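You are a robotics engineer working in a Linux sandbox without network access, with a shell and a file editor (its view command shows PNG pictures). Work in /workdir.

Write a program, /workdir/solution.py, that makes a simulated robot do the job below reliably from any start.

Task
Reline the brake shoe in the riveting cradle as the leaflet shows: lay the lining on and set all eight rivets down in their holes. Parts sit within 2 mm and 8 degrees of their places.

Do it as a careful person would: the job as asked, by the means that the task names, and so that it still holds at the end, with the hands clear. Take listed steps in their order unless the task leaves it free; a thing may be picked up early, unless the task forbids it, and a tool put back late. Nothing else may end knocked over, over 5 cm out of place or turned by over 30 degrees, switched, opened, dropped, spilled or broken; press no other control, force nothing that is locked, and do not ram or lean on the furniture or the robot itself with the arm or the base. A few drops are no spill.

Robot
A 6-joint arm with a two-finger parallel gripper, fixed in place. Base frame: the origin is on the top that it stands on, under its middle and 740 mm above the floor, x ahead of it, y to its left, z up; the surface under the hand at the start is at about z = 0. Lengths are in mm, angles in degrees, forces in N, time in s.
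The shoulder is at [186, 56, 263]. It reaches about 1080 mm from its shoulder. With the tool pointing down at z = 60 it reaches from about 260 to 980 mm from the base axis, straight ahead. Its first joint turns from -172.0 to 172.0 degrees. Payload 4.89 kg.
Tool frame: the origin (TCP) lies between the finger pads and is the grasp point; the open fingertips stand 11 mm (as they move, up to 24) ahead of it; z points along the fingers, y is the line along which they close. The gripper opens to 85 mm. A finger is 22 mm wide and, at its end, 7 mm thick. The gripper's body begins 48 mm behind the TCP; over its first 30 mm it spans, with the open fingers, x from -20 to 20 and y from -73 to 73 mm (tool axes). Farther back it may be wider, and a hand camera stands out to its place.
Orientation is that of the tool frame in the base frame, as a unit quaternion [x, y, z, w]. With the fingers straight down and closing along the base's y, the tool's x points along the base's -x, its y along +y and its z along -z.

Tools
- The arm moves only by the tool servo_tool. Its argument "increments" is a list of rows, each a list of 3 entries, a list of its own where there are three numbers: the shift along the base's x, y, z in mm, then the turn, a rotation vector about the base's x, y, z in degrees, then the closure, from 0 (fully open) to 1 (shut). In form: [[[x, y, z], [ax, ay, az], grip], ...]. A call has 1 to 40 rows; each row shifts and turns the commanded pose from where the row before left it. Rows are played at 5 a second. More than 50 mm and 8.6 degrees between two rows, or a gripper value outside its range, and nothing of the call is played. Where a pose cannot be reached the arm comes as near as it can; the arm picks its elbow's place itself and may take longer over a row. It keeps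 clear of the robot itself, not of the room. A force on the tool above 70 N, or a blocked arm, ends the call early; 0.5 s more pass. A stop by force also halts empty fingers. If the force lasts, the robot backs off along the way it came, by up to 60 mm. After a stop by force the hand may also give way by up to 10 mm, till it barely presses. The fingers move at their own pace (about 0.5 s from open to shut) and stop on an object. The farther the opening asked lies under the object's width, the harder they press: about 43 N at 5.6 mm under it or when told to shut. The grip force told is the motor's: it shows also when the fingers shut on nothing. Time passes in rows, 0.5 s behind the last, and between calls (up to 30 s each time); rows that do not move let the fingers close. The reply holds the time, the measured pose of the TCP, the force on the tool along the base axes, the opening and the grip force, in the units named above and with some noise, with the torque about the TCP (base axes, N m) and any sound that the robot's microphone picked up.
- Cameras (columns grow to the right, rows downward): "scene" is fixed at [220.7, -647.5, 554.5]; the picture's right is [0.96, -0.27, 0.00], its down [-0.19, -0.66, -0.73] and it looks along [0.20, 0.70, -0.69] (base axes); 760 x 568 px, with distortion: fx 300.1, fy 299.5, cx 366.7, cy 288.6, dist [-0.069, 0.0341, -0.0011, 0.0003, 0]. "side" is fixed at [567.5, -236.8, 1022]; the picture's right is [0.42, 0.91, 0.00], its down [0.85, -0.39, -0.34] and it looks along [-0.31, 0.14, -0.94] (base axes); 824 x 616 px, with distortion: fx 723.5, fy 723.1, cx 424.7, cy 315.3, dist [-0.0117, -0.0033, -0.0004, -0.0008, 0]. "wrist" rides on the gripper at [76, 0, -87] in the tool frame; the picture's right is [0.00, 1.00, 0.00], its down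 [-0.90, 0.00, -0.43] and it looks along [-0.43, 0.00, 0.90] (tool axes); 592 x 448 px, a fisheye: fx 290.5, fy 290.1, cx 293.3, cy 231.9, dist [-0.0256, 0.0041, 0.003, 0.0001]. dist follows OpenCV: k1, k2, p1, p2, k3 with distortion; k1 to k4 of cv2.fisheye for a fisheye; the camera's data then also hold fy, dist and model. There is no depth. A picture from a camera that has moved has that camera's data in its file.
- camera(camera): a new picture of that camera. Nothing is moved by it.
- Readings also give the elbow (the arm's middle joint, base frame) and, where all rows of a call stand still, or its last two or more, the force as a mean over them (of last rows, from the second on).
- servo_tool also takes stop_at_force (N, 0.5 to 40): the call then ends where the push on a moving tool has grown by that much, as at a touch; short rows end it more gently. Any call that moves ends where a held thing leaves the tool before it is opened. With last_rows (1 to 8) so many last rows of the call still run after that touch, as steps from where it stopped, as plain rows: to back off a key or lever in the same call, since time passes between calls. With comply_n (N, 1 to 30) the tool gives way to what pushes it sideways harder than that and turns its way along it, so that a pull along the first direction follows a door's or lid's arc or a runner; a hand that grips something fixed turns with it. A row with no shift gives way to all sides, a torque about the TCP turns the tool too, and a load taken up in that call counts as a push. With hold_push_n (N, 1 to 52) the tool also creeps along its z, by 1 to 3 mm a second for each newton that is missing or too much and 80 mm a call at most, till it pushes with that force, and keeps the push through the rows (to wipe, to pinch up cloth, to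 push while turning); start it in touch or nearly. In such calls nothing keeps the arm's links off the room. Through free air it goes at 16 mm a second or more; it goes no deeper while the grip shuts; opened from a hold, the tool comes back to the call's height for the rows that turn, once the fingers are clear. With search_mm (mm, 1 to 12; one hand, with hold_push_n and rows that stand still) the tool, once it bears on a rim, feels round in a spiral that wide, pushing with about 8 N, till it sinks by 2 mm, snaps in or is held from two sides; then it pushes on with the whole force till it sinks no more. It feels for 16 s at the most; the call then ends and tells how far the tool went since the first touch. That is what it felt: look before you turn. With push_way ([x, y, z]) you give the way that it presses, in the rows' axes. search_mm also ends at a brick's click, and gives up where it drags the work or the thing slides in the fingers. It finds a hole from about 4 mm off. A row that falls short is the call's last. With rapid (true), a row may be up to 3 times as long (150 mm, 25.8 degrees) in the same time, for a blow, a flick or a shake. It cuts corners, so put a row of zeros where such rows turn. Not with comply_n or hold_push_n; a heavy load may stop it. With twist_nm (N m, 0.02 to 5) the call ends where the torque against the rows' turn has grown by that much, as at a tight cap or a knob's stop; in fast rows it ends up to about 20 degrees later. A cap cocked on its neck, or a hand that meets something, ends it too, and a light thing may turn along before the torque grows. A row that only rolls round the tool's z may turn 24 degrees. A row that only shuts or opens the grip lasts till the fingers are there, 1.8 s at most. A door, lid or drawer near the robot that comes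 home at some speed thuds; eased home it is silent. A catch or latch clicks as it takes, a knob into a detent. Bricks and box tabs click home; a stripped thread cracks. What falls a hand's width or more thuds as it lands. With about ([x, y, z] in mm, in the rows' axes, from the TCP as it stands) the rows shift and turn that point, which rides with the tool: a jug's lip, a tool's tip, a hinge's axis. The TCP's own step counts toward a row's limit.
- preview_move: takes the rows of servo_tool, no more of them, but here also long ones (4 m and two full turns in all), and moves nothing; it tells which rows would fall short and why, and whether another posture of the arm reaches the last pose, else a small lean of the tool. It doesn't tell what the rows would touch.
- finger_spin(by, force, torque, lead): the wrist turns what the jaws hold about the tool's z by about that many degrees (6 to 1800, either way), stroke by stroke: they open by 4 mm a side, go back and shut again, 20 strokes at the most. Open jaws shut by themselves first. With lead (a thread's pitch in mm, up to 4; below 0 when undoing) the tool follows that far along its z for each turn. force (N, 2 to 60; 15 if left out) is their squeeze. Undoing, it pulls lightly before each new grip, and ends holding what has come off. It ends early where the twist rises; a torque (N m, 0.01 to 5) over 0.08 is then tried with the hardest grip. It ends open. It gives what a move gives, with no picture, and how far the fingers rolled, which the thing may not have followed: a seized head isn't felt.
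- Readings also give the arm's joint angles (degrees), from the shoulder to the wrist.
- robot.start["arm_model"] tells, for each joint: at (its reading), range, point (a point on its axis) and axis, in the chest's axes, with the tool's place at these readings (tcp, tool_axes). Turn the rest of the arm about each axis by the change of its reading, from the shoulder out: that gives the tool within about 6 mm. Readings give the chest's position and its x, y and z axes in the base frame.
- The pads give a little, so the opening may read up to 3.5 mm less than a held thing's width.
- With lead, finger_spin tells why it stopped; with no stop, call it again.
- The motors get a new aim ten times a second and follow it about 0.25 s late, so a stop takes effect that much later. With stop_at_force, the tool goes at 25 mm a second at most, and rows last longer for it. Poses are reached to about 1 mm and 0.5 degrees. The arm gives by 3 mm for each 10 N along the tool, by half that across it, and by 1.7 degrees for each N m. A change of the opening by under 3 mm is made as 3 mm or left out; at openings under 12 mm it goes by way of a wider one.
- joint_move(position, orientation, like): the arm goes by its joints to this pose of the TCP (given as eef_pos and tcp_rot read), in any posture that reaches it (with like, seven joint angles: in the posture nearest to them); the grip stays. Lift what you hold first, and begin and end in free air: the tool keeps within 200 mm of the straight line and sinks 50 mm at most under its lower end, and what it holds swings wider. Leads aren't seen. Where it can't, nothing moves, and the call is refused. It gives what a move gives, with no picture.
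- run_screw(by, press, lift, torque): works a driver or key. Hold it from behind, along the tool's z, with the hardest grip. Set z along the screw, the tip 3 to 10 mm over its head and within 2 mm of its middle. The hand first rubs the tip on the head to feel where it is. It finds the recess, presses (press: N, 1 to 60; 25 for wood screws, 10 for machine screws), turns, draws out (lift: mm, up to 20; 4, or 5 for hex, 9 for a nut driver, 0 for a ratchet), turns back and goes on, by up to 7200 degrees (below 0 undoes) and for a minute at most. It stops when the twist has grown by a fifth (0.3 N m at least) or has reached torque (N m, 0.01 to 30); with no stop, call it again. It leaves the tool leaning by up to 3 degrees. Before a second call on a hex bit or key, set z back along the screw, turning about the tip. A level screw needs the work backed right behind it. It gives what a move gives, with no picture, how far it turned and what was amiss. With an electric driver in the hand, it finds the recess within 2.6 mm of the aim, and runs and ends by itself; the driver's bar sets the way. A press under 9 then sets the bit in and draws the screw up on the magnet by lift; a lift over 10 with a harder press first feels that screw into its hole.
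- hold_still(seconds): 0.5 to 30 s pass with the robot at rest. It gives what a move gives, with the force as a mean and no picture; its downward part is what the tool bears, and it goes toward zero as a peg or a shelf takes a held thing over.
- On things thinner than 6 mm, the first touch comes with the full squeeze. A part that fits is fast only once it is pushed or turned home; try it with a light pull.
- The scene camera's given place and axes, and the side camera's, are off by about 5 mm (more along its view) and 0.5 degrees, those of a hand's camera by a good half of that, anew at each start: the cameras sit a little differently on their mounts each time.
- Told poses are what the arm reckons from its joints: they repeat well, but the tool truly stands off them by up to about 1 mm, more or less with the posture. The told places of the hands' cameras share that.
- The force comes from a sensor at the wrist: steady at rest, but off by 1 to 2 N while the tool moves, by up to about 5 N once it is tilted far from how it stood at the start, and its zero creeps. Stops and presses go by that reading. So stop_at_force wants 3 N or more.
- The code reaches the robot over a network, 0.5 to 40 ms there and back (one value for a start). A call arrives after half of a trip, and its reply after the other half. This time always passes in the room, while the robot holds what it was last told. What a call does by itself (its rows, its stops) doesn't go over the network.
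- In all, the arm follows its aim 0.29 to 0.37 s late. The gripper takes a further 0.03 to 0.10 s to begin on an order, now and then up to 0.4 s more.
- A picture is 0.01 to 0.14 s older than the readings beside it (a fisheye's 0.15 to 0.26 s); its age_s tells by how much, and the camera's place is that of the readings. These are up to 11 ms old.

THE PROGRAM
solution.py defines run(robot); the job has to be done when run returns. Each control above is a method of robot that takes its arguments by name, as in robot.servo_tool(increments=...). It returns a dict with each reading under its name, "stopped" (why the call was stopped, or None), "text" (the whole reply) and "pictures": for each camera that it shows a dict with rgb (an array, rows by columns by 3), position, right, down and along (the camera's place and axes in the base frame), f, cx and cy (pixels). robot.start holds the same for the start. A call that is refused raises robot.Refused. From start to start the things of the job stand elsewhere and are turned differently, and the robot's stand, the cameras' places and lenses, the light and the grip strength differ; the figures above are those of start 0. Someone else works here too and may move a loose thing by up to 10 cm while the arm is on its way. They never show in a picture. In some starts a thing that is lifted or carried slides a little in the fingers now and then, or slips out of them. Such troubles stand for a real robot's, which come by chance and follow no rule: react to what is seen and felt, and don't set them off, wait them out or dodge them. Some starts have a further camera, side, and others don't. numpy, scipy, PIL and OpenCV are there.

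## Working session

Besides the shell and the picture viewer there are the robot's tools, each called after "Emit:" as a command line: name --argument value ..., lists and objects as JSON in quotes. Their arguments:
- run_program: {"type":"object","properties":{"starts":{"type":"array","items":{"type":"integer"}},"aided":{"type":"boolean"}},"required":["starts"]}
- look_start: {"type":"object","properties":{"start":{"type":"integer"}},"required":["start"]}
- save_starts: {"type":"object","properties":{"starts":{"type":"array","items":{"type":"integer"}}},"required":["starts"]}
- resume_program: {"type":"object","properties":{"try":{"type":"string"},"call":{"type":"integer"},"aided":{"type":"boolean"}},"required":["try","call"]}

Start 0 reads:
time_s: 0.0
eef_pos: [398.9, -436.5, 369.5]
tcp_rot: [0.0, 1.0, 0.0, 0.0]
force: [0.0, 0.0, 0.0]
moment: [0.0, 0.0, 0.0]
opening: 85.2
grip_force: 0.1
joint angles: [-66.3, 6.9, 0.0, 93.9, 100.8, 90.0, -66.3]
elbow: [87.0, -43.9, 685.1]
chest position: [-0.3, -0.1, 263.1]
chest axes: [[1.0, 0.0004, 0.0], [-0.0004, 1.0, 0.0], [0.0, 0.0, 1.0]]
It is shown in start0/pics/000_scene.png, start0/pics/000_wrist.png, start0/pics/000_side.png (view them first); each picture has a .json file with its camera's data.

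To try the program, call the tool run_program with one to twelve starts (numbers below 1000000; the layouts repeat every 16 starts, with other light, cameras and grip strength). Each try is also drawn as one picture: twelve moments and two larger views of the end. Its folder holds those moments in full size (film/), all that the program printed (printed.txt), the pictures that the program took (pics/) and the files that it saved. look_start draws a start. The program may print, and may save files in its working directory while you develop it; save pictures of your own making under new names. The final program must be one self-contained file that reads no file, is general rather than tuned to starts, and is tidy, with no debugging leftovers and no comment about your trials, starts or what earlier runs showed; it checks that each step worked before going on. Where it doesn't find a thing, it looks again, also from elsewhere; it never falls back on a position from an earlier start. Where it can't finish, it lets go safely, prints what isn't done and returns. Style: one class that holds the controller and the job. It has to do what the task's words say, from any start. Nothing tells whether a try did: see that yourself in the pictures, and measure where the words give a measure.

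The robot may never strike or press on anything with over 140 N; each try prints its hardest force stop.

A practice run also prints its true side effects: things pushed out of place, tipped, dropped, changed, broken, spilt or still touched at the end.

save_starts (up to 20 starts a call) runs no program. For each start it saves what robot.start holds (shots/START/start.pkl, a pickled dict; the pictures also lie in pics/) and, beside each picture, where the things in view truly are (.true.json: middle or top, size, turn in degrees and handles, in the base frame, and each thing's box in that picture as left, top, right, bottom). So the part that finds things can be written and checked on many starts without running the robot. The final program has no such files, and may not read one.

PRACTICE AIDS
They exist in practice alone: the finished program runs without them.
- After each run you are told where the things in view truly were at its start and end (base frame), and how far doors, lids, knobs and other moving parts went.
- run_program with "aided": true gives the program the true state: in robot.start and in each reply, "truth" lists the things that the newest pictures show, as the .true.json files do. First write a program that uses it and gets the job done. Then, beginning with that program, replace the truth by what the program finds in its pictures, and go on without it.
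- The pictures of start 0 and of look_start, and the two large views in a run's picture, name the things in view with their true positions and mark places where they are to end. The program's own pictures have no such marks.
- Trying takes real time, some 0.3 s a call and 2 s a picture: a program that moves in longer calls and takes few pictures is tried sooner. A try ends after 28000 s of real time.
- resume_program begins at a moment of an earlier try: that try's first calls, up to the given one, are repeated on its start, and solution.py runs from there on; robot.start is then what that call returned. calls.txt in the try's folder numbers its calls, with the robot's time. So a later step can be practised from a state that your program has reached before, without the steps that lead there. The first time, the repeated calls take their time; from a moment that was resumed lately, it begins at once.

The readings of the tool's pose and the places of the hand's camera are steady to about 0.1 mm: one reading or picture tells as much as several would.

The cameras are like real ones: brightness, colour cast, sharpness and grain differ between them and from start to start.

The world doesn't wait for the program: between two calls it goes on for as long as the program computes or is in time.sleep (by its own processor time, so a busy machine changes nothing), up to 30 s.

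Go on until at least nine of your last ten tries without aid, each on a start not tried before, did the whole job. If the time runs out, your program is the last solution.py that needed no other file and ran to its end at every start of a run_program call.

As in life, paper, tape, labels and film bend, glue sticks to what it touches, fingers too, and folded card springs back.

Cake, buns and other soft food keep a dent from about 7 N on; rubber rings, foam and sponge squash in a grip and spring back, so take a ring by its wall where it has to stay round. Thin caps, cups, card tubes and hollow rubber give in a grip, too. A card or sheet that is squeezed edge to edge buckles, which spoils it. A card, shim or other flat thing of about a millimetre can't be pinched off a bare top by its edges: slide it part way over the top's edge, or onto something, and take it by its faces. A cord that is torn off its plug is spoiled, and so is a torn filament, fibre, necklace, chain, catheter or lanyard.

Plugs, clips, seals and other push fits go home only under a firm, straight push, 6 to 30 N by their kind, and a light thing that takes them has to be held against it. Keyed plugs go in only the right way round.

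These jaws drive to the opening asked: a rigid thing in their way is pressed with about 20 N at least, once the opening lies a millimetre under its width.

```bash
cd /workdir; ls -laR . | head -50; for f in start0/pics/*.json; do echo $f; cat $f; echo; done; nproc; free -g; python3 -c "import cv2, scipy, numpy; print(cv2.__version__, scipy.__version__, numpy.__version__)"
```

```text
.:
total 16
drwxr-xr-x  4 agent agent 4096 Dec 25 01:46 .
drwxr-xr-x 22 root  root  4096 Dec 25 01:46 ..
drwxr-xr-x  2 agent agent 4096 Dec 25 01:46 pics
drwxr-xr-x  3 agent agent 4096 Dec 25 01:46 start0

./pics:
total 8
drwxr-xr-x 2 agent agent 4096 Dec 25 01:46 .
drwxr-xr-x 4 agent agent 4096 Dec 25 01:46 ..

./start0:
total 12
drwxr-xr-x 3 agent agent 4096 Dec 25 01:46 .
drwxr-xr-x 4 agent agent 4096 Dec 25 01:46 ..
drwxr-xr-x 2 agent agent 4096 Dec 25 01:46 pics

./start0/pics:
total 1548
drwxr-xr-x 2 agent agent   4096 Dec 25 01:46 .
drwxr-xr-x 3 agent agent   4096 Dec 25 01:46 ..
-rw-r--r-- 1 agent agent    274 Jan  1  1970 000_scene.json
-rw-r--r-- 1 agent agent 568492 Jan  1  1970 000_scene.png
-rw-r--r-- 1 agent agent    276 Jan  1  1970 000_side.json
-rw-r--r-- 1 agent agent 652170 Jan  1  1970 000_side.png
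-rw-r--r-- 1 agent agent    268 Jan  1  1970 000_wrist.json
-rw-r--r-- 1 agent agent 336923 Jan  1  1970 000_wrist.png
start0/pics/000_scene.json
{"position": [220.7, -647.5, 554.5], "right": [0.9626, -0.2709, 0.0], "down": [-0.1861, -0.6614, -0.7266], "along": [0.1968, 0.6994, -0.6871], "f": 300.1, "cx": 366.7, "cy": 288.6, "fy": 299.5, "dist": [-0.069, 0.0341, -0.0011, 0.0003, 0], "model": "radial", "age_s": 0.041}
start0/pics/000_side.json
{"position": [567.5, -236.8, 1022.0], "right": [0.4173, 0.9088, 0.0], "down": [0.8549, -0.3926, -0.3391], "along": [-0.3082, 0.1415, -0.9407], "f": 723.5, "cx": 424.7, "cy": 315.3, "fy": 723.1, "dist": [-0.0117, -0.0033, -0.0004, -0.0008, 0], "model": "radial", "age_s": 0.04}
start0/pics/000_wrist.json
{"position": [321.7, -436.5, 456.1], "right": [-0.0003, 1.0, -0.0014], "down": [0.9024, 0.0008, 0.431], "along": [0.431, -0.0011, -0.9024], "f": 290.5, "cx": 293.3, "cy": 231.9, "fy": 290.1, "dist": [-0.0256, 0.0041, 0.003, 0.0001], "model": "fisheye", "age_s": 0.183}
2
               total        used        free      shared  buff/cache   available
Mem:               3           0           3           0           0           3
Swap:              0           0           0
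4.12.0 1.16.1 2.3.5
```

View /workdir/start0/pics/000_scene.png

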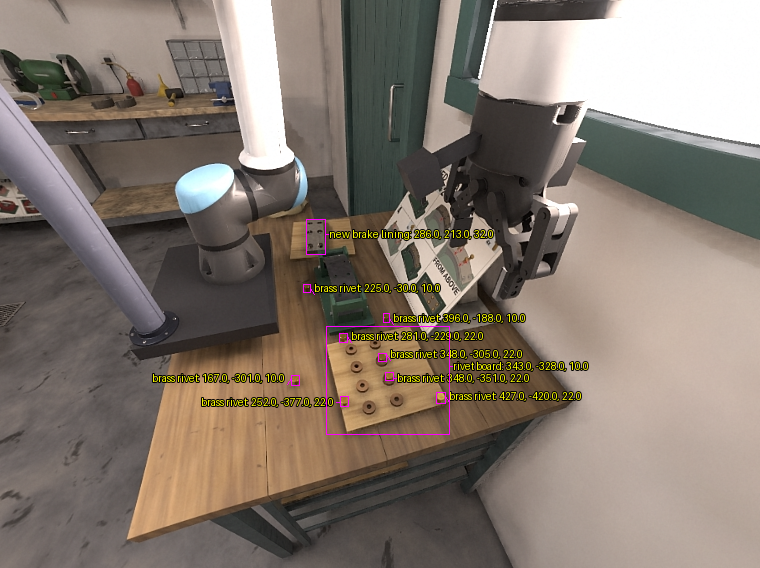

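View /workdir/start0/pics/000_wrist.png

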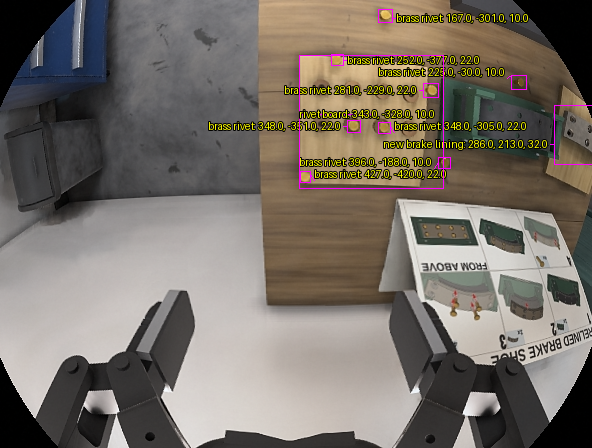

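View /workdir/start0/pics/000_side.png

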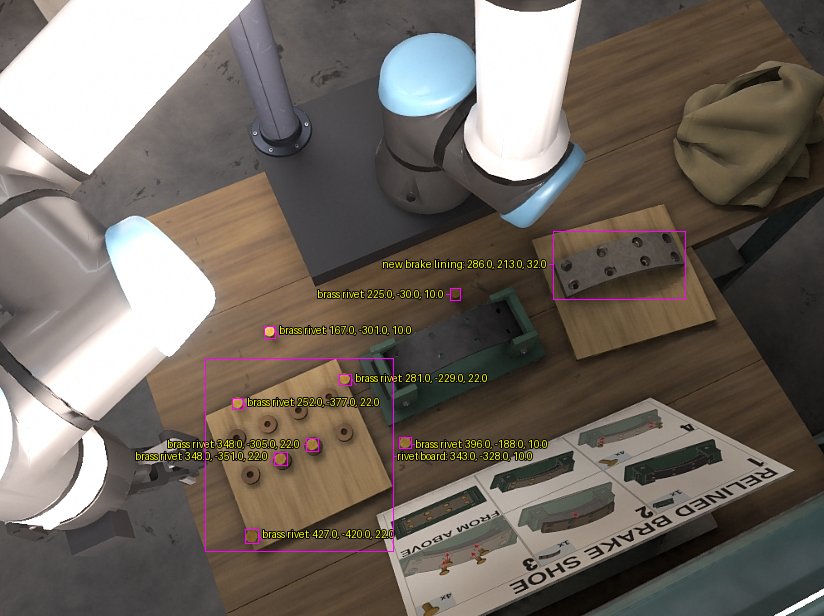

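Emit:
save_starts --starts '[0,1,2,3,4,5,6,7,8,9,10,11,12,13,14,15]'

```text
shots/0: start.pkl, pics/000_scene.true.json, pics/000_wrist.true.json, pics/000_side.true.json
shots/1: start.pkl, pics/000_scene.true.json, pics/000_wrist.true.json, pics/000_side.true.json
shots/2: start.pkl, pics/000_scene.true.json, pics/000_wrist.true.json, pics/000_side.true.json
shots/3: start.pkl, pics/000_scene.true.json, pics/000_wrist.true.json, pics/000_side.true.json
shots/4: start.pkl, pics/000_scene.true.json, pics/000_wrist.true.json, pics/000_side.true.json
shots/5: start.pkl, pics/000_scene.true.json, pics/000_wrist.true.json, pics/000_side.true.json
shots/6: start.pkl, pics/000_scene.true.json, pics/000_wrist.true.json, pics/000_side.true.json
shots/7: start.pkl, pics/000_scene.true.json, pics/000_wrist.true.json, pics/000_side.true.json
shots/8: start.pkl, pics/000_scene.true.json, pics/000_wrist.true.json, pics/000_side.true.json
shots/9: start.pkl, pics/000_scene.true.json, pics/000_wrist.true.json, pics/000_side.true.json
shots/10: start.pkl, pics/000_scene.true.json, pics/000_wrist.true.json, pics/000_side.true.json
shots/11: start.pkl, pics/000_scene.true.json, pics/000_wrist.true.json, pics/000_side.true.json
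shots/12: start.pkl, pics/000_scene.true.json, pics/000_wrist.true.json, pics/000_side.true.json
shots/13: start.pkl, pics/000_scene.true.json, pics/000_wrist.true.json, pics/000_side.true.json
shots/14: start.pkl, pics/000_scene.true.json, pics/000_wrist.true.json, pics/000_side.true.json
shots/15: start.pkl, pics/000_scene.true.json, pics/000_wrist.true.json, pics/000_side.true.json
```

```bash
cd /workdir; ls -R shots | head -40; cat shots/0/pics/*.true.json | head -150
```

```text
shots:
0
1
10
11
12
13
14
15
2
3
4
5
6
7
8
9

shots/0:
pics
start.pkl

shots/0/pics:
000_scene.json
000_scene.png
000_scene.true.json
000_side.json
000_side.png
000_side.true.json
000_wrist.json
000_wrist.png
000_wrist.true.json

shots/1:
pics
start.pkl

shots/1/pics:
000_scene.json
000_scene.png
{"time_s": 0.0, "things": [{"name": "new brake lining", "centre": [286.0, 213.0, 32.0], "size": [188.0, 56.0, 40.0], "yaw": -98.0, "tilt": 0, "foot_top_z": [12.0, 52.0], "box": [306, 219, 325, 254]}, {"name": "brass rivet", "centre": [225.0, -30.0, 10.0], "size": [16.0, 16.0, 21.0], "yaw": -107.0, "tilt": 0, "foot_top_z": [0.0, 21.0], "box": [303, 284, 310, 292]}, {"name": "brass rivet", "centre": [396.0, -188.0, 10.0], "size": [16.0, 16.0, 21.0], "yaw": 53.0, "tilt": 0, "foot_top_z": [0.0, 21.0], "box": [383, 313, 389, 322]}, {"name": "brass rivet", "centre": [281.0, -229.0, 22.0], "size": [16.0, 16.0, 21.0], "yaw": -98.0, "tilt": 0, "foot_top_z": [12.0, 33.0], "box": [339, 333, 347, 342]}, {"name": "brass rivet", "centre": [348.0, -305.0, 22.0], "size": [16.0, 16.0, 21.0], "yaw": -90.0, "tilt": 0, "foot_top_z": [12.0, 33.0], "box": [378, 353, 386, 361]}, {"name": "brass rivet", "centre": [167.0, -301.0, 10.0], "size": [16.0, 16.0, 21.0], "yaw": -59.0, "tilt": 0, "foot_top_z": [0.0, 21.0], "box":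 [291, 375, 299, 385]}, {"name": "brass rivet", "centre": [348.0, -351.0, 22.0], "size": [16.0, 16.0, 21.0], "yaw": -90.0, "tilt": 0, "foot_top_z": [12.0, 33.0], "box": [385, 372, 393, 380]}, {"name": "brass rivet", "centre": [252.0, -377.0, 22.0], "size": [16.0, 16.0, 21.0], "yaw": -80.0, "tilt": 0, "foot_top_z": [12.0, 33.0], "box": [340, 396, 348, 406]}, {"name": "brass rivet", "centre": [427.0, -420.0, 22.0], "size": [16.0, 16.0, 21.0], "yaw": 135.0, "tilt": 0, "foot_top_z": [12.0, 33.0], "box": [436, 392, 445, 403]}, {"name": "rivet board", "centre": [343.0, -328.0, 10.0], "size": [200.0, 200.0, 20.0], "yaw": -90.0, "tilt": 0, "foot_top_z": [0.0, 20.0], "box": [326, 326, 449, 434]}]}{"time_s": 0.0, "things": [{"name": "new brake lining", "centre": [286.0, 213.0, 32.0], "size": [188.0, 56.0, 40.0], "yaw": -98.0, "tilt": 0, "foot_top_z": [12.0, 52.0], "box": [553, 231, 685, 299]}, {"name": "brass rivet", "centre": [225.0, -30.0, 10.0], "size": [16.0, 16.0, 21.0], "yaw": -107.0, "tilt": 0, "foot_top_z": [0.0, 21.0], "box": [450, 288, 460, 300]}, {"name": "brass rivet", "centre": [396.0, -188.0, 10.0], "size": [16.0, 16.0, 21.0], "yaw": 53.0, "tilt": 0, "foot_top_z": [0.0, 21.0], "box": [399, 437, 411, 448]}, {"name": "brass rivet", "centre": [281.0, -229.0, 22.0], "size": [16.0, 16.0, 21.0], "yaw": -98.0, "tilt": 0, "foot_top_z": [12.0, 33.0], "box": [339, 374, 351, 385]}, {"name": "brass rivet", "centre": [348.0, -305.0, 22.0], "size": [16.0, 16.0, 21.0], "yaw": -90.0, "tilt": 0, "foot_top_z": [12.0, 33.0], "box": [306, 438, 318, 451]}, {"name": "brass rivet", "centre": [167.0, -301.0, 10.0], "size": [16.0, 16.0, 21.0], "yaw": -59.0, "tilt": 0, "foot_top_z": [0.0, 21.0], "box": [264, 326, 275, 338]}, {"name": "brass rivet", "centre": [348.0, -351.0, 22.0], "size": [16.0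, 16.0, 21.0], "yaw": -90.0, "tilt": 0, "foot_top_z": [12.0, 33.0], "box": [274, 452, 287, 465]}, {"name": "brass rivet", "centre": [252.0, -377.0, 22.0], "size": [16.0, 16.0, 21.0], "yaw": -80.0, "tilt": 0, "foot_top_z": [12.0, 33.0], "box": [232, 398, 243, 409]}, {"name": "brass rivet", "centre": [427.0, -420.0, 22.0], "size": [16.0, 16.0, 21.0], "yaw": 135.0, "tilt": 0, "foot_top_z": [12.0, 33.0], "box": [245, 529, 258, 543]}, {"name": "rivet board", "centre": [343.0, -328.0, 10.0], "size": [200.0, 200.0, 20.0], "yaw": -90.0, "tilt": 0, "foot_top_z": [0.0, 20.0], "box": [205, 358, 393, 551]}]}{"time_s": 0.0, "things": [{"name": "new brake lining", "centre": [286.0, 213.0, 32.0], "size": [188.0, 56.0, 40.0], "yaw": -98.0, "tilt": 0, "foot_top_z": [12.0, 52.0], "box": [554, 105, 609, 164]}, {"name": "brass rivet", "centre": [225.0, -30.0, 10.0], "size": [16.0, 16.0, 21.0], "yaw": -107.0, "tilt": 0, "foot_top_z": [0.0, 21.0], "box": [511, 75, 526, 89]}, {"name": "brass rivet", "centre": [396.0, -188.0, 10.0], "size": [16.0, 16.0, 21.0], "yaw": 53.0, "tilt": 0, "foot_top_z": [0.0, 21.0], "box": [438, 157, 450, 168]}, {"name": "brass rivet", "centre": [281.0, -229.0, 22.0], "size": [16.0, 16.0, 21.0], "yaw": -98.0, "tilt": 0, "foot_top_z": [12.0, 33.0], "box": [423, 83, 438, 97]}, {"name": "brass rivet", "centre": [348.0, -305.0, 22.0], "size": [16.0, 16.0, 21.0], "yaw": -90.0, "tilt": 0, "foot_top_z": [12.0, 33.0], "box": [378, 122, 390, 133]}, {"name": "brass rivet", "centre": [167.0, -301.0, 10.0], "size": [16.0, 16.0, 21.0], "yaw": -59.0, "tilt": 0, "foot_top_z": [0.0, 21.0], "box": [378, 9, 392, 22]}, {"name": "brass rivet", "centre": [348.0, -351.0, 22.0], "size": [16.0, 16.0, 21.0], "yaw": -90.0, "tilt": 0, "foot_top_z": [12.0, 33.0], "box": [347, 120, 360, 132]}, {"name":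 "brass rivet", "centre": [252.0, -377.0, 22.0], "size": [16.0, 16.0, 21.0], "yaw": -80.0, "tilt": 0, "foot_top_z": [12.0, 33.0], "box": [331, 54, 343, 65]}, {"name": "brass rivet", "centre": [427.0, -420.0, 22.0], "size": [16.0, 16.0, 21.0], "yaw": 135.0, "tilt": 0, "foot_top_z": [12.0, 33.0], "box": [300, 171, 310, 182]}, {"name": "rivet board", "centre": [343.0, -328.0, 10.0], "size": [200.0, 200.0, 20.0], "yaw": -90.0, "tilt": 0, "foot_top_z": [0.0, 20.0], "box": [299, 55, 443, 188]}]}
```

```bash
cd /workdir; cat > /tmp/a.py <<'E'
import json,pickle,glob,numpy as np
for s in range(16):
    st=pickle.load(open(f'shots/{s}/start.pkl','rb'))
    print('=====',s, st['eef_pos'], st['tcp_rot'], {k:v['rgb'].shape for k,v in st['pictures'].items()})
    for k,v in st['pictures'].items(): print('  ',k,v['position'],v['along'],v['f'])
    th={}
    for f in glob.glob(f'shots/{s}/pics/*.true.json'):
        for t in json.load(open(f))['things']:
            th[(t['name'],tuple(t['centre']))]=t
    for k,t in sorted(th.items()): print('   ',t['name'],t['centre'],t['size'],t['yaw'],t['tilt'])
st=pickle.load(open(f'shots/0/start.pkl','rb'))
for k,v in st.items():
    if k!='pictures': print(k,v)
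print({k:(v if k!='rgb' else 0) for k,v in st['pictures']['wrist'].items()})
E
python3 /tmp/a.py
```

```text
===== 0 [398.9, -436.5, 369.5] [0.0, 1.0, 0.0, 0.0] {'scene': (568, 760, 3), 'wrist': (448, 592, 3), 'side': (616, 824, 3)}
   scene [ 220.7 -647.5  554.5] [ 0.1968  0.6994 -0.6871] 300.1
   wrist [ 321.7 -436.5  456.1] [ 0.431  -0.0011 -0.9024] 290.5
   side [ 567.5 -236.8 1022. ] [-0.3082  0.1415 -0.9407] 723.5
    brass rivet [167.0, -301.0, 10.0] [16.0, 16.0, 21.0] -59.0 0
    brass rivet [225.0, -30.0, 10.0] [16.0, 16.0, 21.0] -107.0 0
    brass rivet [252.0, -377.0, 22.0] [16.0, 16.0, 21.0] -80.0 0
    brass rivet [281.0, -229.0, 22.0] [16.0, 16.0, 21.0] -98.0 0
    brass rivet [348.0, -351.0, 22.0] [16.0, 16.0, 21.0] -90.0 0
    brass rivet [348.0, -305.0, 22.0] [16.0, 16.0, 21.0] -90.0 0
    brass rivet [396.0, -188.0, 10.0] [16.0, 16.0, 21.0] 53.0 0
    brass rivet [427.0, -420.0, 22.0] [16.0, 16.0, 21.0] 135.0 0
    new brake lining [286.0, 213.0, 32.0] [188.0, 56.0, 40.0] -98.0 0
    rivet board [343.0, -328.0, 10.0] [200.0, 200.0, 20.0] -90.0 0
===== 1 [470.7, 220.5, 286.1] [0.0, 1.0, 0.0, 0.0] {'scene': (568, 760, 3), 'wrist': (448, 592, 3), 'side': (616, 824, 3)}
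   scene [221.5 497.8 554.5] [ 0.4235 -0.6224 -0.6582] 300.1
   wrist [394.5 220.1 372.7] [ 0.4298  0.0011 -0.9029] 290.5
   side [ 183.2 -223.1 1039.1] [ 0.0689  0.1635 -0.9841] 724.1
    brass rivet [185.0, -226.0, 10.0] [16.0, 16.0, 21.0] 51.0 0
    brass rivet [209.0, -93.0, 10.0] [16.0, 16.0, 21.0] 3.0 0
    brass rivet [225.0, -244.0, 22.0] [16.0, 16.0, 21.0] -47.0 0
    brass rivet [260.0, -400.0, 22.0] [16.0, 16.0, 21.0] -161.0 0
    brass rivet [330.0, -275.0, 22.0] [16.0, 16.0, 21.0] -81.0 0
    brass rivet [337.0, -320.0, 22.0] [16.0, 16.0, 21.0] -81.0 0
    brass rivet [375.0, -288.0, 22.0] [16.0, 16.0, 21.0] -79.0 0
    brass rivet [419.0, 35.0, 10.0] [16.0, 16.0, 21.0] -69.0 0
    lining board [325.0, 246.0, 6.0] [220.0, 200.0, 12.0] -83.0 0
    new brake lining [305.0, 244.0, 32.0] [188.0, 56.0, 40.0] -83.0 0
    relining leaflet [569.0, -15.0, 133.0] [420.0, 193.0, 265.0] -93.0 0
    riveting cradle [310.0, -25.0, 49.0] [250.0, 110.0, 98.0] -90.0 0
===== 2 [539.6, -354.7, 378.8] [0.0, 1.0, 0.0, 0.0] {'scene': (568, 760, 3), 'wrist': (448, 592, 3), 'side': (616, 824, 3)}
   scene [ 221.  -499.2  713.5] [ 0.2732  0.2336 -0.9332] 314.8
   wrist [ 463.  -354.7  465.6] [ 0.4296 -0.0015 -0.903 ] 290.5
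   side [ 394.8  -68.1 1073.2] [-0.0772 -0.0147 -0.9969] 828.2
    brass rivet [169.0, -348.0, 10.0] [16.0, 16.0, 21.0] -131.0 0
    brass rivet [212.0, -173.0, 10.0] [16.0, 16.0, 21.0] -42.0 0
    brass rivet [238.0, -395.0, 22.0] [16.0, 16.0, 21.0] 20.0 0
    brass rivet [259.0, -469.0, 10.0] [16.0, 16.0, 21.0] -105.0 0
    brass rivet [328.0, -327.0, 22.0] [16.0, 16.0, 21.0] -86.0 0
    brass rivet [332.0, -373.0, 22.0] [16.0, 16.0, 21.0] -86.0 0
    brass rivet [393.0, -188.0, 10.0] [16.0, 16.0, 21.0] -117.0 0
    brass rivet [419.0, -26.0, 10.0] [16.0, 16.0, 21.0] -26.0 0
    new brake lining [301.0, 198.0, 32.0] [188.0, 56.0, 40.0] -88.0 0
    relining leaflet [560.0, -48.0, 133.0] [420.0, 193.0, 265.0] -90.0 0
    rivet board [325.0, -350.0, 10.0] [200.0, 200.0, 20.0] -86.0 0
===== 3 [498.2, -36.0, 318.9] [-0.001, 1.0, -0.001, 0.0] {'scene': (568, 760, 3), 'wrist': (448, 592, 3), 'side': (616, 824, 3)}
   scene [ 219.8 -497.7  714.1] [-0.0456  0.6452 -0.7626] 397.6
   wrist [421.8 -35.7 405.8] [ 0.4286 -0.0013 -0.9035] 290.5
   side [-111.7 -545.8  734.2] [ 0.3771  0.6041 -0.702 ] 642.6
    brass rivet [168.0, -317.0, 10.0] [16.0, 16.0, 21.0] 104.0 0
    brass rivet [224.0, -53.0, 10.0] [16.0, 16.0, 21.0] 32.0 0
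    brass rivet [252.0, -345.0, 10.0] [16.0, 16.0, 21.0] -135.0 0
    brass rivet [256.0, -127.0, 6.0] [16.0, 16.0, 21.0] 170.0 77
    brass rivet [332.0, -263.0, 22.0] [16.0, 16.0, 21.0] -90.0 0
    brass rivet [332.0, -217.0, 22.0] [16.0, 16.0, 21.0] -90.0 0
    brass rivet [392.0, 155.0, 10.0] [16.0, 16.0, 21.0] -168.0 0
    brass rivet [409.0, -174.0, 22.0] [16.0, 16.0, 21.0] 101.0 0
    new brake lining [293.0, 307.0, 32.0] [188.0, 56.0, 40.0] -98.0 0
    relining leaflet [552.0, 62.0, 133.0] [420.0, 193.0, 265.0] -89.0 0
    rivet board [327.0, -240.0, 10.0] [200.0, 200.0, 20.0] -90.0 0
    riveting cradle [310.0, 25.0, 49.0] [250.0, 110.0, 98.0] -90.0 0
===== 4 [559.3, 35.8, 294.6] [0.0, 1.0, 0.0, 0.0] {'scene': (568, 760, 3), 'wrist': (448, 592, 3), 'side': (616, 824, 3)}
   scene [221.6 498.1 554.4] [ 0.4702 -0.5418 -0.6967] 349.4
   wrist [483.   35.4 381.2] [ 4.312e-01  5.000e-04 -9.022e-01] 290.5
   side [ 481.3  -43.1 1056.4] [-0.2687  0.0567 -0.9616] 815.3
    brass rivet [183.0, -297.0, 10.0] [16.0, 16.0, 21.0] 118.0 0
    brass rivet [190.0, -222.0, 10.0] [16.0, 16.0, 21.0] -162.0 0
    brass rivet [263.0, -330.0, 22.0] [16.0, 16.0, 21.0] 175.0 0
    brass rivet [292.0, -378.0, 10.0] [16.0, 16.0, 21.0] -53.0 0
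    brass rivet [340.0, -258.0, 22.0] [16.0, 16.0, 21.0] -93.0 0
    brass rivet [342.0, -212.0, 22.0] [16.0, 16.0, 21.0] -93.0 0
    brass rivet [399.0, -258.0, 22.0] [16.0, 16.0, 21.0] 79.0 0
    brass rivet [414.0, -350.0, 6.0] [16.0, 16.0, 21.0] 8.0 77
    new brake lining [288.0, 291.0, 32.0] [188.0, 56.0, 40.0] -91.0 0
    relining leaflet [562.0, 49.0, 133.0] [420.0, 193.0, 265.0] -88.0 0
    riveting cradle [310.0, 25.0, 49.0] [250.0, 110.0, 98.0] -90.0 0
===== 5 [294.2, -498.2, 318.8] [-0.001, 1.0, 0.0, 0.0] {'scene': (568, 760, 3), 'wrist': (448, 592, 3), 'side': (616, 824, 3)}
   scene [398.  498.1 554.6] [-0.5734 -0.5356 -0.6199] 318.1
   wrist [ 218.1 -498.6  405.6] [ 0.4297  0.001  -0.903 ] 290.5
   side [ 359.   -53.4 1070.9] [-0.1223 -0.0131 -0.9924] 828.2
    brass rivet [179.0, -419.0, 10.0] [16.0, 16.0, 21.0] 23.0 0
    brass rivet [212.0, -205.0, 10.0] [16.0, 16.0, 21.0] -178.0 0
    brass rivet [238.0, -446.0, 6.0] [16.0, 16.0, 21.0] 68.0 77
    brass rivet [286.0, -293.0, 22.0] [16.0, 16.0, 21.0] 132.0 0
    brass rivet [320.0, -358.0, 22.0] [16.0, 16.0, 21.0] -90.0 0
    brass rivet [320.0, -312.0, 22.0] [16.0, 16.0, 21.0] -90.0 0
    brass rivet [347.0, -442.0, 10.0] [16.0, 16.0, 21.0] 125.0 0
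    brass rivet [403.0, -9.0, 10.0] [16.0, 16.0, 21.0] 104.0 0
    new brake lining [294.0, 209.0, 32.0] [188.0, 56.0, 40.0] -91.0 0
    rivet board [315.0, -335.0, 10.0] [200.0, 200.0, 20.0] -90.0 0
===== 6 [481.6, 115.2, 357.8] [0.0, 1.0, 0.0, 0.0] {'scene': (568, 760, 3), 'wrist': (448, 592, 3), 'side': (616, 824, 3)}
   scene [  51.1 -647.5  714.5] [ 0.2939  0.7003 -0.6506] 399.0
   wrist [405.8 115.2 444.8] [ 0.4298 -0.0021 -0.9029] 290.5
   side [  36.8 -189.3 1055. ] [ 0.25   -0.0137 -0.9682] 828.2
    brass rivet [210.0, -212.0, 10.0] [16.0, 16.0, 21.0] 100.0 0
    brass rivet [224.0, -109.0, 10.0] [16.0, 16.0, 21.0] 146.0 0
    brass rivet [303.0, -430.0, 22.0] [16.0, 16.0, 21.0] -108.0 0
    brass rivet [304.0, -230.0, 10.0] [16.0, 16.0, 21.0] -151.0 0
    brass rivet [320.0, -358.0, 22.0] [16.0, 16.0, 21.0] -90.0 0
    brass rivet [320.0, -312.0, 22.0] [16.0, 16.0, 21.0] -90.0 0
    brass rivet [404.0, -158.0, 10.0] [16.0, 16.0, 21.0] 147.0 0
    brass rivet [406.0, -443.0, 10.0] [16.0, 16.0, 21.0] -170.0 0
    lining board [319.0, 197.0, 6.0] [220.0, 200.0, 12.0] -90.0 0
    new brake lining [299.0, 197.0, 32.0] [188.0, 56.0, 40.0] -90.0 0
    relining leaflet [570.0, -42.0, 133.0] [420.0, 193.0, 265.0] -93.0 0
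    riveting cradle [310.0, -75.0, 49.0] [250.0, 110.0, 98.0] -90.0 0
===== 7 [534.5, 169.2, 352.2] [0.0, 1.0, 0.0, 0.0] {'scene': (568, 760, 3), 'wrist': (448, 592, 3), 'side': (616, 824, 3)}
   scene [ 221.8 -497.9  554.5] [ 0.4952  0.5862 -0.6412] 315.0
   wrist [458.  169.  438.6] [ 4.313e-01 -9.000e-04 -9.022e-01] 290.5
   side [ 365.3  -62.3 1042.3] [-0.1565  0.0529 -0.9863] 731.8
    brass rivet [192.0, -290.0, 10.0] [16.0, 16.0, 21.0] 15.0 0
    brass rivet [217.0, -216.0, 22.0] [16.0, 16.0, 21.0] -145.0 0
    brass rivet [225.0, -319.0, 22.0] [16.0, 16.0, 21.0] 106.0 0
    brass rivet [272.0, -127.0, 10.0] [16.0, 16.0, 21.0] 100.0 0
    brass rivet [320.0, -258.0, 22.0] [16.0, 16.0, 21.0] -90.0 0
    brass rivet [320.0, -212.0, 22.0] [16.0, 16.0, 21.0] -90.0 0
    brass rivet [394.0, -18.0, 10.0] [16.0, 16.0, 21.0] 151.0 0
    brass rivet [400.0, -289.0, 22.0] [16.0, 16.0, 21.0] 125.0 0
    lining board [315.0, 285.0, 6.0] [220.0, 200.0, 12.0] -90.0 0
    new brake lining [295.0, 285.0, 32.0] [188.0, 56.0, 40.0] -90.0 0
    relining leaflet [557.0, 12.0, 133.0] [420.0, 193.0, 265.0] -84.0 0
    riveting cradle [310.0, 25.0, 49.0] [250.0, 110.0, 98.0] -90.0 0
===== 8 [295.8, -344.2, 318.7] [-0.001, 1.0, 0.0, 0.0] {'scene': (568, 760, 3), 'wrist': (448, 592, 3), 'side': (616, 824, 3)}
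   scene [ 398.6 -499.   553.8] [-0.4121  0.2885 -0.8642] 311.7
   wrist [ 219.6 -344.3  405.3] [ 4.294e-01 -1.000e-04 -9.031e-01] 290.5
   side [-246.4 -654.7  634.9] [ 0.5902  0.5609 -0.5806] 698.7
    brass rivet [192.0, -454.0, 10.0] [16.0, 16.0, 21.0] -143.0 0
    brass rivet [202.0, -404.0, 6.0] [16.0, 16.0, 21.0] -90.0 77
    brass rivet [239.0, -457.0, 10.0] [16.0, 16.0, 21.0] -71.0 0
    brass rivet [299.0, -466.0, 10.0] [16.0, 16.0, 21.0] 95.0 0
    brass rivet [320.0, -358.0, 22.0] [16.0, 16.0, 21.0] -90.0 0
    brass rivet [320.0, -312.0, 22.0] [16.0, 16.0, 21.0] -90.0 0
    brass rivet [341.0, -240.0, 22.0] [16.0, 16.0, 21.0] 78.0 0
    brass rivet [391.0, -229.0, 10.0] [16.0, 16.0, 21.0] 128.0 0
    new brake lining [300.0, 189.0, 32.0] [188.0, 56.0, 40.0] -95.0 0
    rivet board [315.0, -335.0, 10.0] [200.0, 200.0, 20.0] -90.0 0
    riveting cradle [310.0, -75.0, 49.0] [250.0, 110.0, 98.0] -90.0 0
===== 9 [337.1, -433.1, 301.9] [0.0, 1.0, 0.0, 0.0] {'scene': (568, 760, 3), 'wrist': (448, 592, 3), 'side': (616, 824, 3)}
   scene [399.4 497.3 554.7] [-0.1645 -0.7651 -0.6226] 347.0
   wrist [ 260.7 -433.4  388.8] [ 4.297e-01 -3.000e-04 -9.029e-01] 290.5
   side [ 333.8  -93.  1040.8] [-0.096   0.0326 -0.9948] 828.2
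    brass rivet [205.0, -390.0, 6.0] [16.0, 16.0, 21.0] 109.0 77
    brass rivet [211.0, -89.0, 10.0] [16.0, 16.0, 21.0] -59.0 0
    brass rivet [215.0, -199.0, 10.0] [16.0, 16.0, 21.0] 29.0 0
    brass rivet [296.0, -412.0, 22.0] [16.0, 16.0, 21.0] 161.0 0
    brass rivet [314.0, -319.0, 22.0] [16.0, 16.0, 21.0] -81.0 0
    brass rivet [321.0, -364.0, 22.0] [16.0, 16.0, 21.0] -81.0 0
    brass rivet [379.0, -256.0, 22.0] [16.0, 16.0, 21.0] 47.0 0
    brass rivet [402.0, -333.0, 22.0] [16.0, 16.0, 21.0] -132.0 0
    new brake lining [291.0, 202.0, 32.0] [188.0, 56.0, 40.0] -90.0 0
    rivet board [312.0, -342.0, 10.0] [200.0, 200.0, 20.0] -81.0 0
===== 10 [400.6, -374.1, 347.6] [-0.001, 1.0, -0.001, 0.0] {'scene': (568, 760, 3), 'wrist': (448, 592, 3), 'side': (616, 824, 3)}
   scene [ 219.4 -648.3  713.8] [-0.159   0.4836 -0.8607] 316.2
   wrist [ 324.3 -373.8  434.3] [ 0.4302  0.     -0.9027] 290.5
   side [ 380.7  -11.8 1072.4] [-0.1349 -0.1093 -0.9848] 784.1
    brass rivet [180.0, -394.0, 10.0] [16.0, 16.0, 21.0] -39.0 0
    brass rivet [202.0, -478.0, 10.0] [16.0, 16.0, 21.0] 174.0 0
    brass rivet [232.0, -179.0, 10.0] [16.0, 16.0, 21.0] -124.0 0
    brass rivet [304.0, -232.0, 10.0] [16.0, 16.0, 21.0] -24.0 0
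    brass rivet [340.0, -317.0, 22.0] [16.0, 16.0, 21.0] -87.0 0
    brass rivet [342.0, -363.0, 22.0] [16.0, 16.0, 21.0] -87.0 0
    brass rivet [373.0, -444.0, 10.0] [16.0, 16.0, 21.0] -180.0 0
    brass rivet [412.0, -146.0, 10.0] [16.0, 16.0, 21.0] -179.0 0
    new brake lining [299.0, 195.0, 32.0] [188.0, 56.0, 40.0] -99.0 0
    relining leaflet [572.0, -101.0, 133.0] [420.0, 193.0, 265.0] -90.0 0
    rivet board [336.0, -340.0, 10.0] [200.0, 200.0, 20.0] -87.0 0
    riveting cradle [310.0, -75.0, 49.0] [250.0, 110.0, 98.0] -90.0 0
===== 11 [593.3, -156.5, 335.9] [0.0, 1.0, 0.0, 0.0] {'scene': (568, 760, 3), 'wrist': (448, 592, 3), 'side': (616, 824, 3)}
   scene [ 51.8 648.7 714.1] [ 0.5198 -0.3806 -0.7648] 349.1
   wrist [ 517.  -156.1  422.6] [ 0.4306 -0.0014 -0.9025] 290.5
   side [ 463.2  114.1 1074.5] [-0.1853 -0.0466 -0.9816] 784.5
    brass rivet [195.0, 109.0, 10.0] [16.0, 16.0, 21.0] 122.0 0
    brass rivet [433.0, -72.0, 22.0] [16.0, 16.0, 21.0] -133.0 0
    brass rivet [460.0, -124.0, 10.0] [16.0, 16.0, 21.0] -52.0 0
    brass rivet [474.0, 14.0, 22.0] [16.0, 16.0, 21.0] -41.0 0
    brass rivet [505.0, 111.0, 22.0] [16.0, 16.0, 21.0] -52.0 0
    brass rivet [508.0, -16.0, 22.0] [16.0, 16.0, 21.0] -41.0 0
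    brass rivet [532.0, -102.0, 22.0] [16.0, 16.0, 21.0] -16.0 0
    brass rivet [576.0, -66.0, 10.0] [16.0, 16.0, 21.0] 143.0 0
    new brake lining [53.0, 356.0, 32.0] [188.0, 56.0, 40.0] -45.0 0
    rivet board [488.0, -4.0, 10.0] [200.0, 200.0, 20.0] -41.0 0
===== 12 [385.0, -440.5, 388.5] [-0.001, 1.0, 0.0, -0.001] {'scene': (568, 760, 3), 'wrist': (448, 592, 3), 'side': (616, 824, 3)}
   scene [ 221.4 -647.7  554.5] [ 0.4014  0.6255 -0.669 ] 328.3
   wrist [ 309.3 -440.4  475.3] [ 0.429   0.0018 -0.9033] 290.5
   side [ 570.7  -40.2 1021.9] [-0.3441 -0.0649 -0.9367] 814.5
    brass rivet [179.0, -344.0, 10.0] [16.0, 16.0, 21.0] 88.0 0
    brass rivet [197.0, -477.0, 10.0] [16.0, 16.0, 21.0] -113.0 0
    brass rivet [198.0, -278.0, 10.0] [16.0, 16.0, 21.0] -95.0 0
    brass rivet [265.0, -277.0, 22.0] [16.0, 16.0, 21.0] -92.0 0
    brass rivet [353.0, -326.0, 22.0] [16.0, 16.0, 21.0] -89.0 0
    brass rivet [354.0, -372.0, 22.0] [16.0, 16.0, 21.0] -89.0 0
    brass rivet [391.0, -350.0, 22.0] [16.0, 16.0, 21.0] 92.0 0
    brass rivet [429.0, -300.0, 22.0] [16.0, 16.0, 21.0] -13.0 0
    new brake lining [295.0, 185.0, 32.0] [188.0, 56.0, 40.0] -90.0 0
    rivet board [348.0, -350.0, 10.0] [200.0, 200.0, 20.0] -89.0 0
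===== 13 [495.0, -330.5, 345.0] [0.0, 1.0, 0.0, 0.0] {'scene': (568, 760, 3), 'wrist': (448, 592, 3), 'side': (616, 824, 3)}
   scene [399.6 647.5 714.4] [-0.1147 -0.7152 -0.6894] 384.7
   wrist [ 418.5 -330.6  431.6] [ 4.303e-01 -6.000e-04 -9.027e-01] 290.5
   side [ 432.3  102.1 1066.4] [-0.2069 -0.0879 -0.9744] 762.0
    brass rivet [189.0, -294.0, 10.0] [16.0, 16.0, 21.0] -157.0 0
    brass rivet [213.0, -33.0, 10.0] [16.0, 16.0, 21.0] -143.0 0
    brass rivet [225.0, -106.0, 10.0] [16.0, 16.0, 21.0] 37.0 0
    brass rivet [233.0, -239.0, 22.0] [16.0, 16.0, 21.0] -115.0 0
    brass rivet [320.0, -258.0, 22.0] [16.0, 16.0, 21.0] -90.0 0
    brass rivet [320.0, -212.0, 22.0] [16.0, 16.0, 21.0] -90.0 0
    brass rivet [357.0, -378.0, 10.0] [16.0, 16.0, 21.0] 98.0 0
    brass rivet [399.0, -71.0, 10.0] [16.0, 16.0, 21.0] 22.0 0
    new brake lining [289.0, 286.0, 32.0] [188.0, 56.0, 40.0] -88.0 0
    relining leaflet [575.0, 20.0, 133.0] [420.0, 193.0, 265.0] -91.0 0
    rivet board [315.0, -235.0, 10.0] [200.0, 200.0, 20.0] -90.0 0
===== 14 [493.7, 263.2, 310.9] [0.0, 1.0, 0.0, 0.0] {'scene': (568, 760, 3), 'wrist': (448, 592, 3), 'side': (616, 824, 3)}
   scene [ 50.9 497.9 714.1] [ 0.2426 -0.5837 -0.7748] 408.9
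   wrist [417.4 263.1 397.3] [ 0.4295 -0.0019 -0.903 ] 290.5
   side [ 377.    50.1 1050.9] [-0.1802 -0.0402 -0.9828] 817.5
    brass rivet [213.0, -327.0, 22.0] [16.0, 16.0, 21.0] -169.0 0
    brass rivet [227.0, -44.0, 10.0] [16.0, 16.0, 21.0] -122.0 0
    brass rivet [254.0, -217.0, 22.0] [16.0, 16.0, 21.0] 172.0 0
    brass rivet [266.0, -126.0, 10.0] [16.0, 16.0, 21.0] 65.0 0
    brass rivet [324.0, -270.0, 22.0] [16.0, 16.0, 21.0] -99.0 0
    brass rivet [331.0, -224.0, 22.0] [16.0, 16.0, 21.0] -99.0 0
    brass rivet [360.0, -274.0, 22.0] [16.0, 16.0, 21.0] -25.0 0
    brass rivet [399.0, -30.0, 10.0] [16.0, 16.0, 21.0] -152.0 0
    lining board [325.0, 296.0, 6.0] [220.0, 200.0, 12.0] -93.0 0
    new brake lining [305.0, 297.0, 32.0] [188.0, 56.0, 40.0] -93.0 0
    relining leaflet [569.0, 38.0, 133.0] [420.0, 193.0, 265.0] -93.0 0
    riveting cradle [310.0, 25.0, 49.0] [250.0, 110.0, 98.0] -90.0 0
===== 15 [612.4, 194.3, 310.3] [0.0, 1.0, 0.0, 0.0] {'scene': (568, 760, 3), 'wrist': (448, 592, 3), 'side': (616, 824, 3)}
   scene [400.3 646.5 714.2] [ 0.0648 -0.7935 -0.605 ] 388.5
   wrist [536.1 194.5 397.2] [ 0.4285  0.0016 -0.9036] 290.5
   side [ 397.1 -334.2 1057.7] [-0.1658  0.201  -0.9655] 828.2
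    brass rivet [217.0, -462.0, 10.0] [16.0, 16.0, 21.0] 46.0 0
    brass rivet [219.0, -109.0, 10.0] [16.0, 16.0, 21.0] 0.0 0
    brass rivet [220.0, -425.0, 22.0] [16.0, 16.0, 21.0] 171.0 0
    brass rivet [221.0, -339.0, 22.0] [16.0, 16.0, 21.0] 175.0 0
    brass rivet [320.0, -358.0, 22.0] [16.0, 16.0, 21.0] -90.0 0
    brass rivet [320.0, -312.0, 22.0] [16.0, 16.0, 21.0] -90.0 0
    brass rivet [356.0, -224.0, 10.0] [16.0, 16.0, 21.0] 10.0 0
    brass rivet [416.0, -166.0, 10.0] [16.0, 16.0, 21.0] -67.0 0
    lining board [311.0, 213.0, 6.0] [220.0, 200.0, 12.0] -94.0 0
    new brake lining [291.0, 215.0, 32.0] [188.0, 56.0, 40.0] -94.0 0
    relining leaflet [548.0, -82.0, 133.0] [420.0, 193.0, 265.0] -89.0 0
stopped None
text time_s: 0.0
eef_pos: [398.9, -436.5, 369.5]
tcp_rot: [0.0, 1.0, 0.0, 0.0]
force: [0.0, 0.0, 0.0]
moment: [0.0, 0.0, 0.0]
opening: 85.2
grip_force: 0.1
joint angles: [-66.3, 6.9, 0.0, 93.9, 100.8, 90.0, -66.3]
elbow: [87.0, -43.9, 685.1]
chest position: [-0.3, -0.1, 263.1]
chest axes: [[1.0, 0.0004, 0.0], [-0.0004, 1.0, 0.0], [0.0, 0.0, 1.0]]
time_s 0.0
eef_pos [398.9, -436.5, 369.5]
tcp_rot [0.0, 1.0, 0.0, 0.0]
force [0.0, 0.0, 0.0]
moment [0.0, 0.0, 0.0]
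opening 85.2
grip_force 0.1
joint angles [-66.3, 6.9, 0.0, 93.9, 100.8, 90.0, -66.3]
elbow [87.0, -43.9, 685.1]
chest position [-0.3, -0.1, 263.1]
chest axes [[1.0, 0.0004, 0.0], [-0.0004, 1.0, 0.0], [0.0, 0.0, 1.0]]
arm_model {'at': [-66.26, 6.87, 0.0, 93.93, 100.85, 89.99, -66.28], 'range': [[-170.0, 170.0], [-95.0, 112.0], [0.0, 0.0], [2.0, 164.0], [-66.0, 273.0], [-170.0, 170.0], [-175.0, 175.0]], 'point': [[60.0, 0.0, 0.0], [186.3, 55.6, 0.0], [186.3, 55.6, 0.0], [86.9, -43.7, 422.0], [241.9, -396.2, 348.5], [358.1, -345.1, 348.5], [398.5, -436.7, 248.6]], 'axis': [[0.0, 0.0, 1.0], [0.9154, 0.4026, 0.0], [0.0, 0.0, 0.0], [0.9154, 0.4026, 0.0], [-0.9154, -0.4026, 0.0], [-0.4026, 0.9154, -0.0008], [0.0004, -0.0007, -1.0]], 'slides': [False, False, False, False, False, False, False], 'tcp': [398.5, -436.8, 106.6], 'tool_axes': [[-1.0, -0.0004, -0.0004], [-0.0004, 1.0, -0.0007], [0.0004, -0.0007, -1.0]]}
{'position': array([ 321.7, -436.5,  456.1]), 'right': array([-3.0e-04,  1.0e+00, -1.4e-03]), 'down': array([9.024e-01, 8.000e-04, 4.310e-01]), 'along': array([ 0.431 , -0.0011, -0.9024]), 'f': 290.5, 'cx': 293.3, 'cy': 231.9, 'fy': 290.1, 'dist': array([-0.0256,  0.0041,  0.003 ,  0.0001]), 'model': 'fisheye', 'age_s': 0.183, 'rgb': 0}
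```

```bash
cd /workdir; mkdir -p v; cat > /tmp/a.py <<'E'
import cv2,numpy as np
ims=[]
for s in [3,4,11,14]:
    im=cv2.imread(f'shots/{s}/pics/000_wrist.png'); ims.append(im)
m=np.vstack([np.hstack(ims[:2]),np.hstack(ims[2:])])
cv2.imwrite('v/a.png',cv2.resize(m,None,fx=1.5,fy=1.5,interpolation=cv2.INTER_CUBIC))
ims=[]
for s in [3,4,11,14]:
    im=cv2.imread(f'shots/{s}/pics/000_side.png'); ims.append(cv2.resize(im,(824,616)))
m=np.vstack([np.hstack(ims[:2]),np.hstack(ims[2:])])
cv2.imwrite('v/b.png',m)
E
python3 /tmp/a.py
```

```text
(no output)
```

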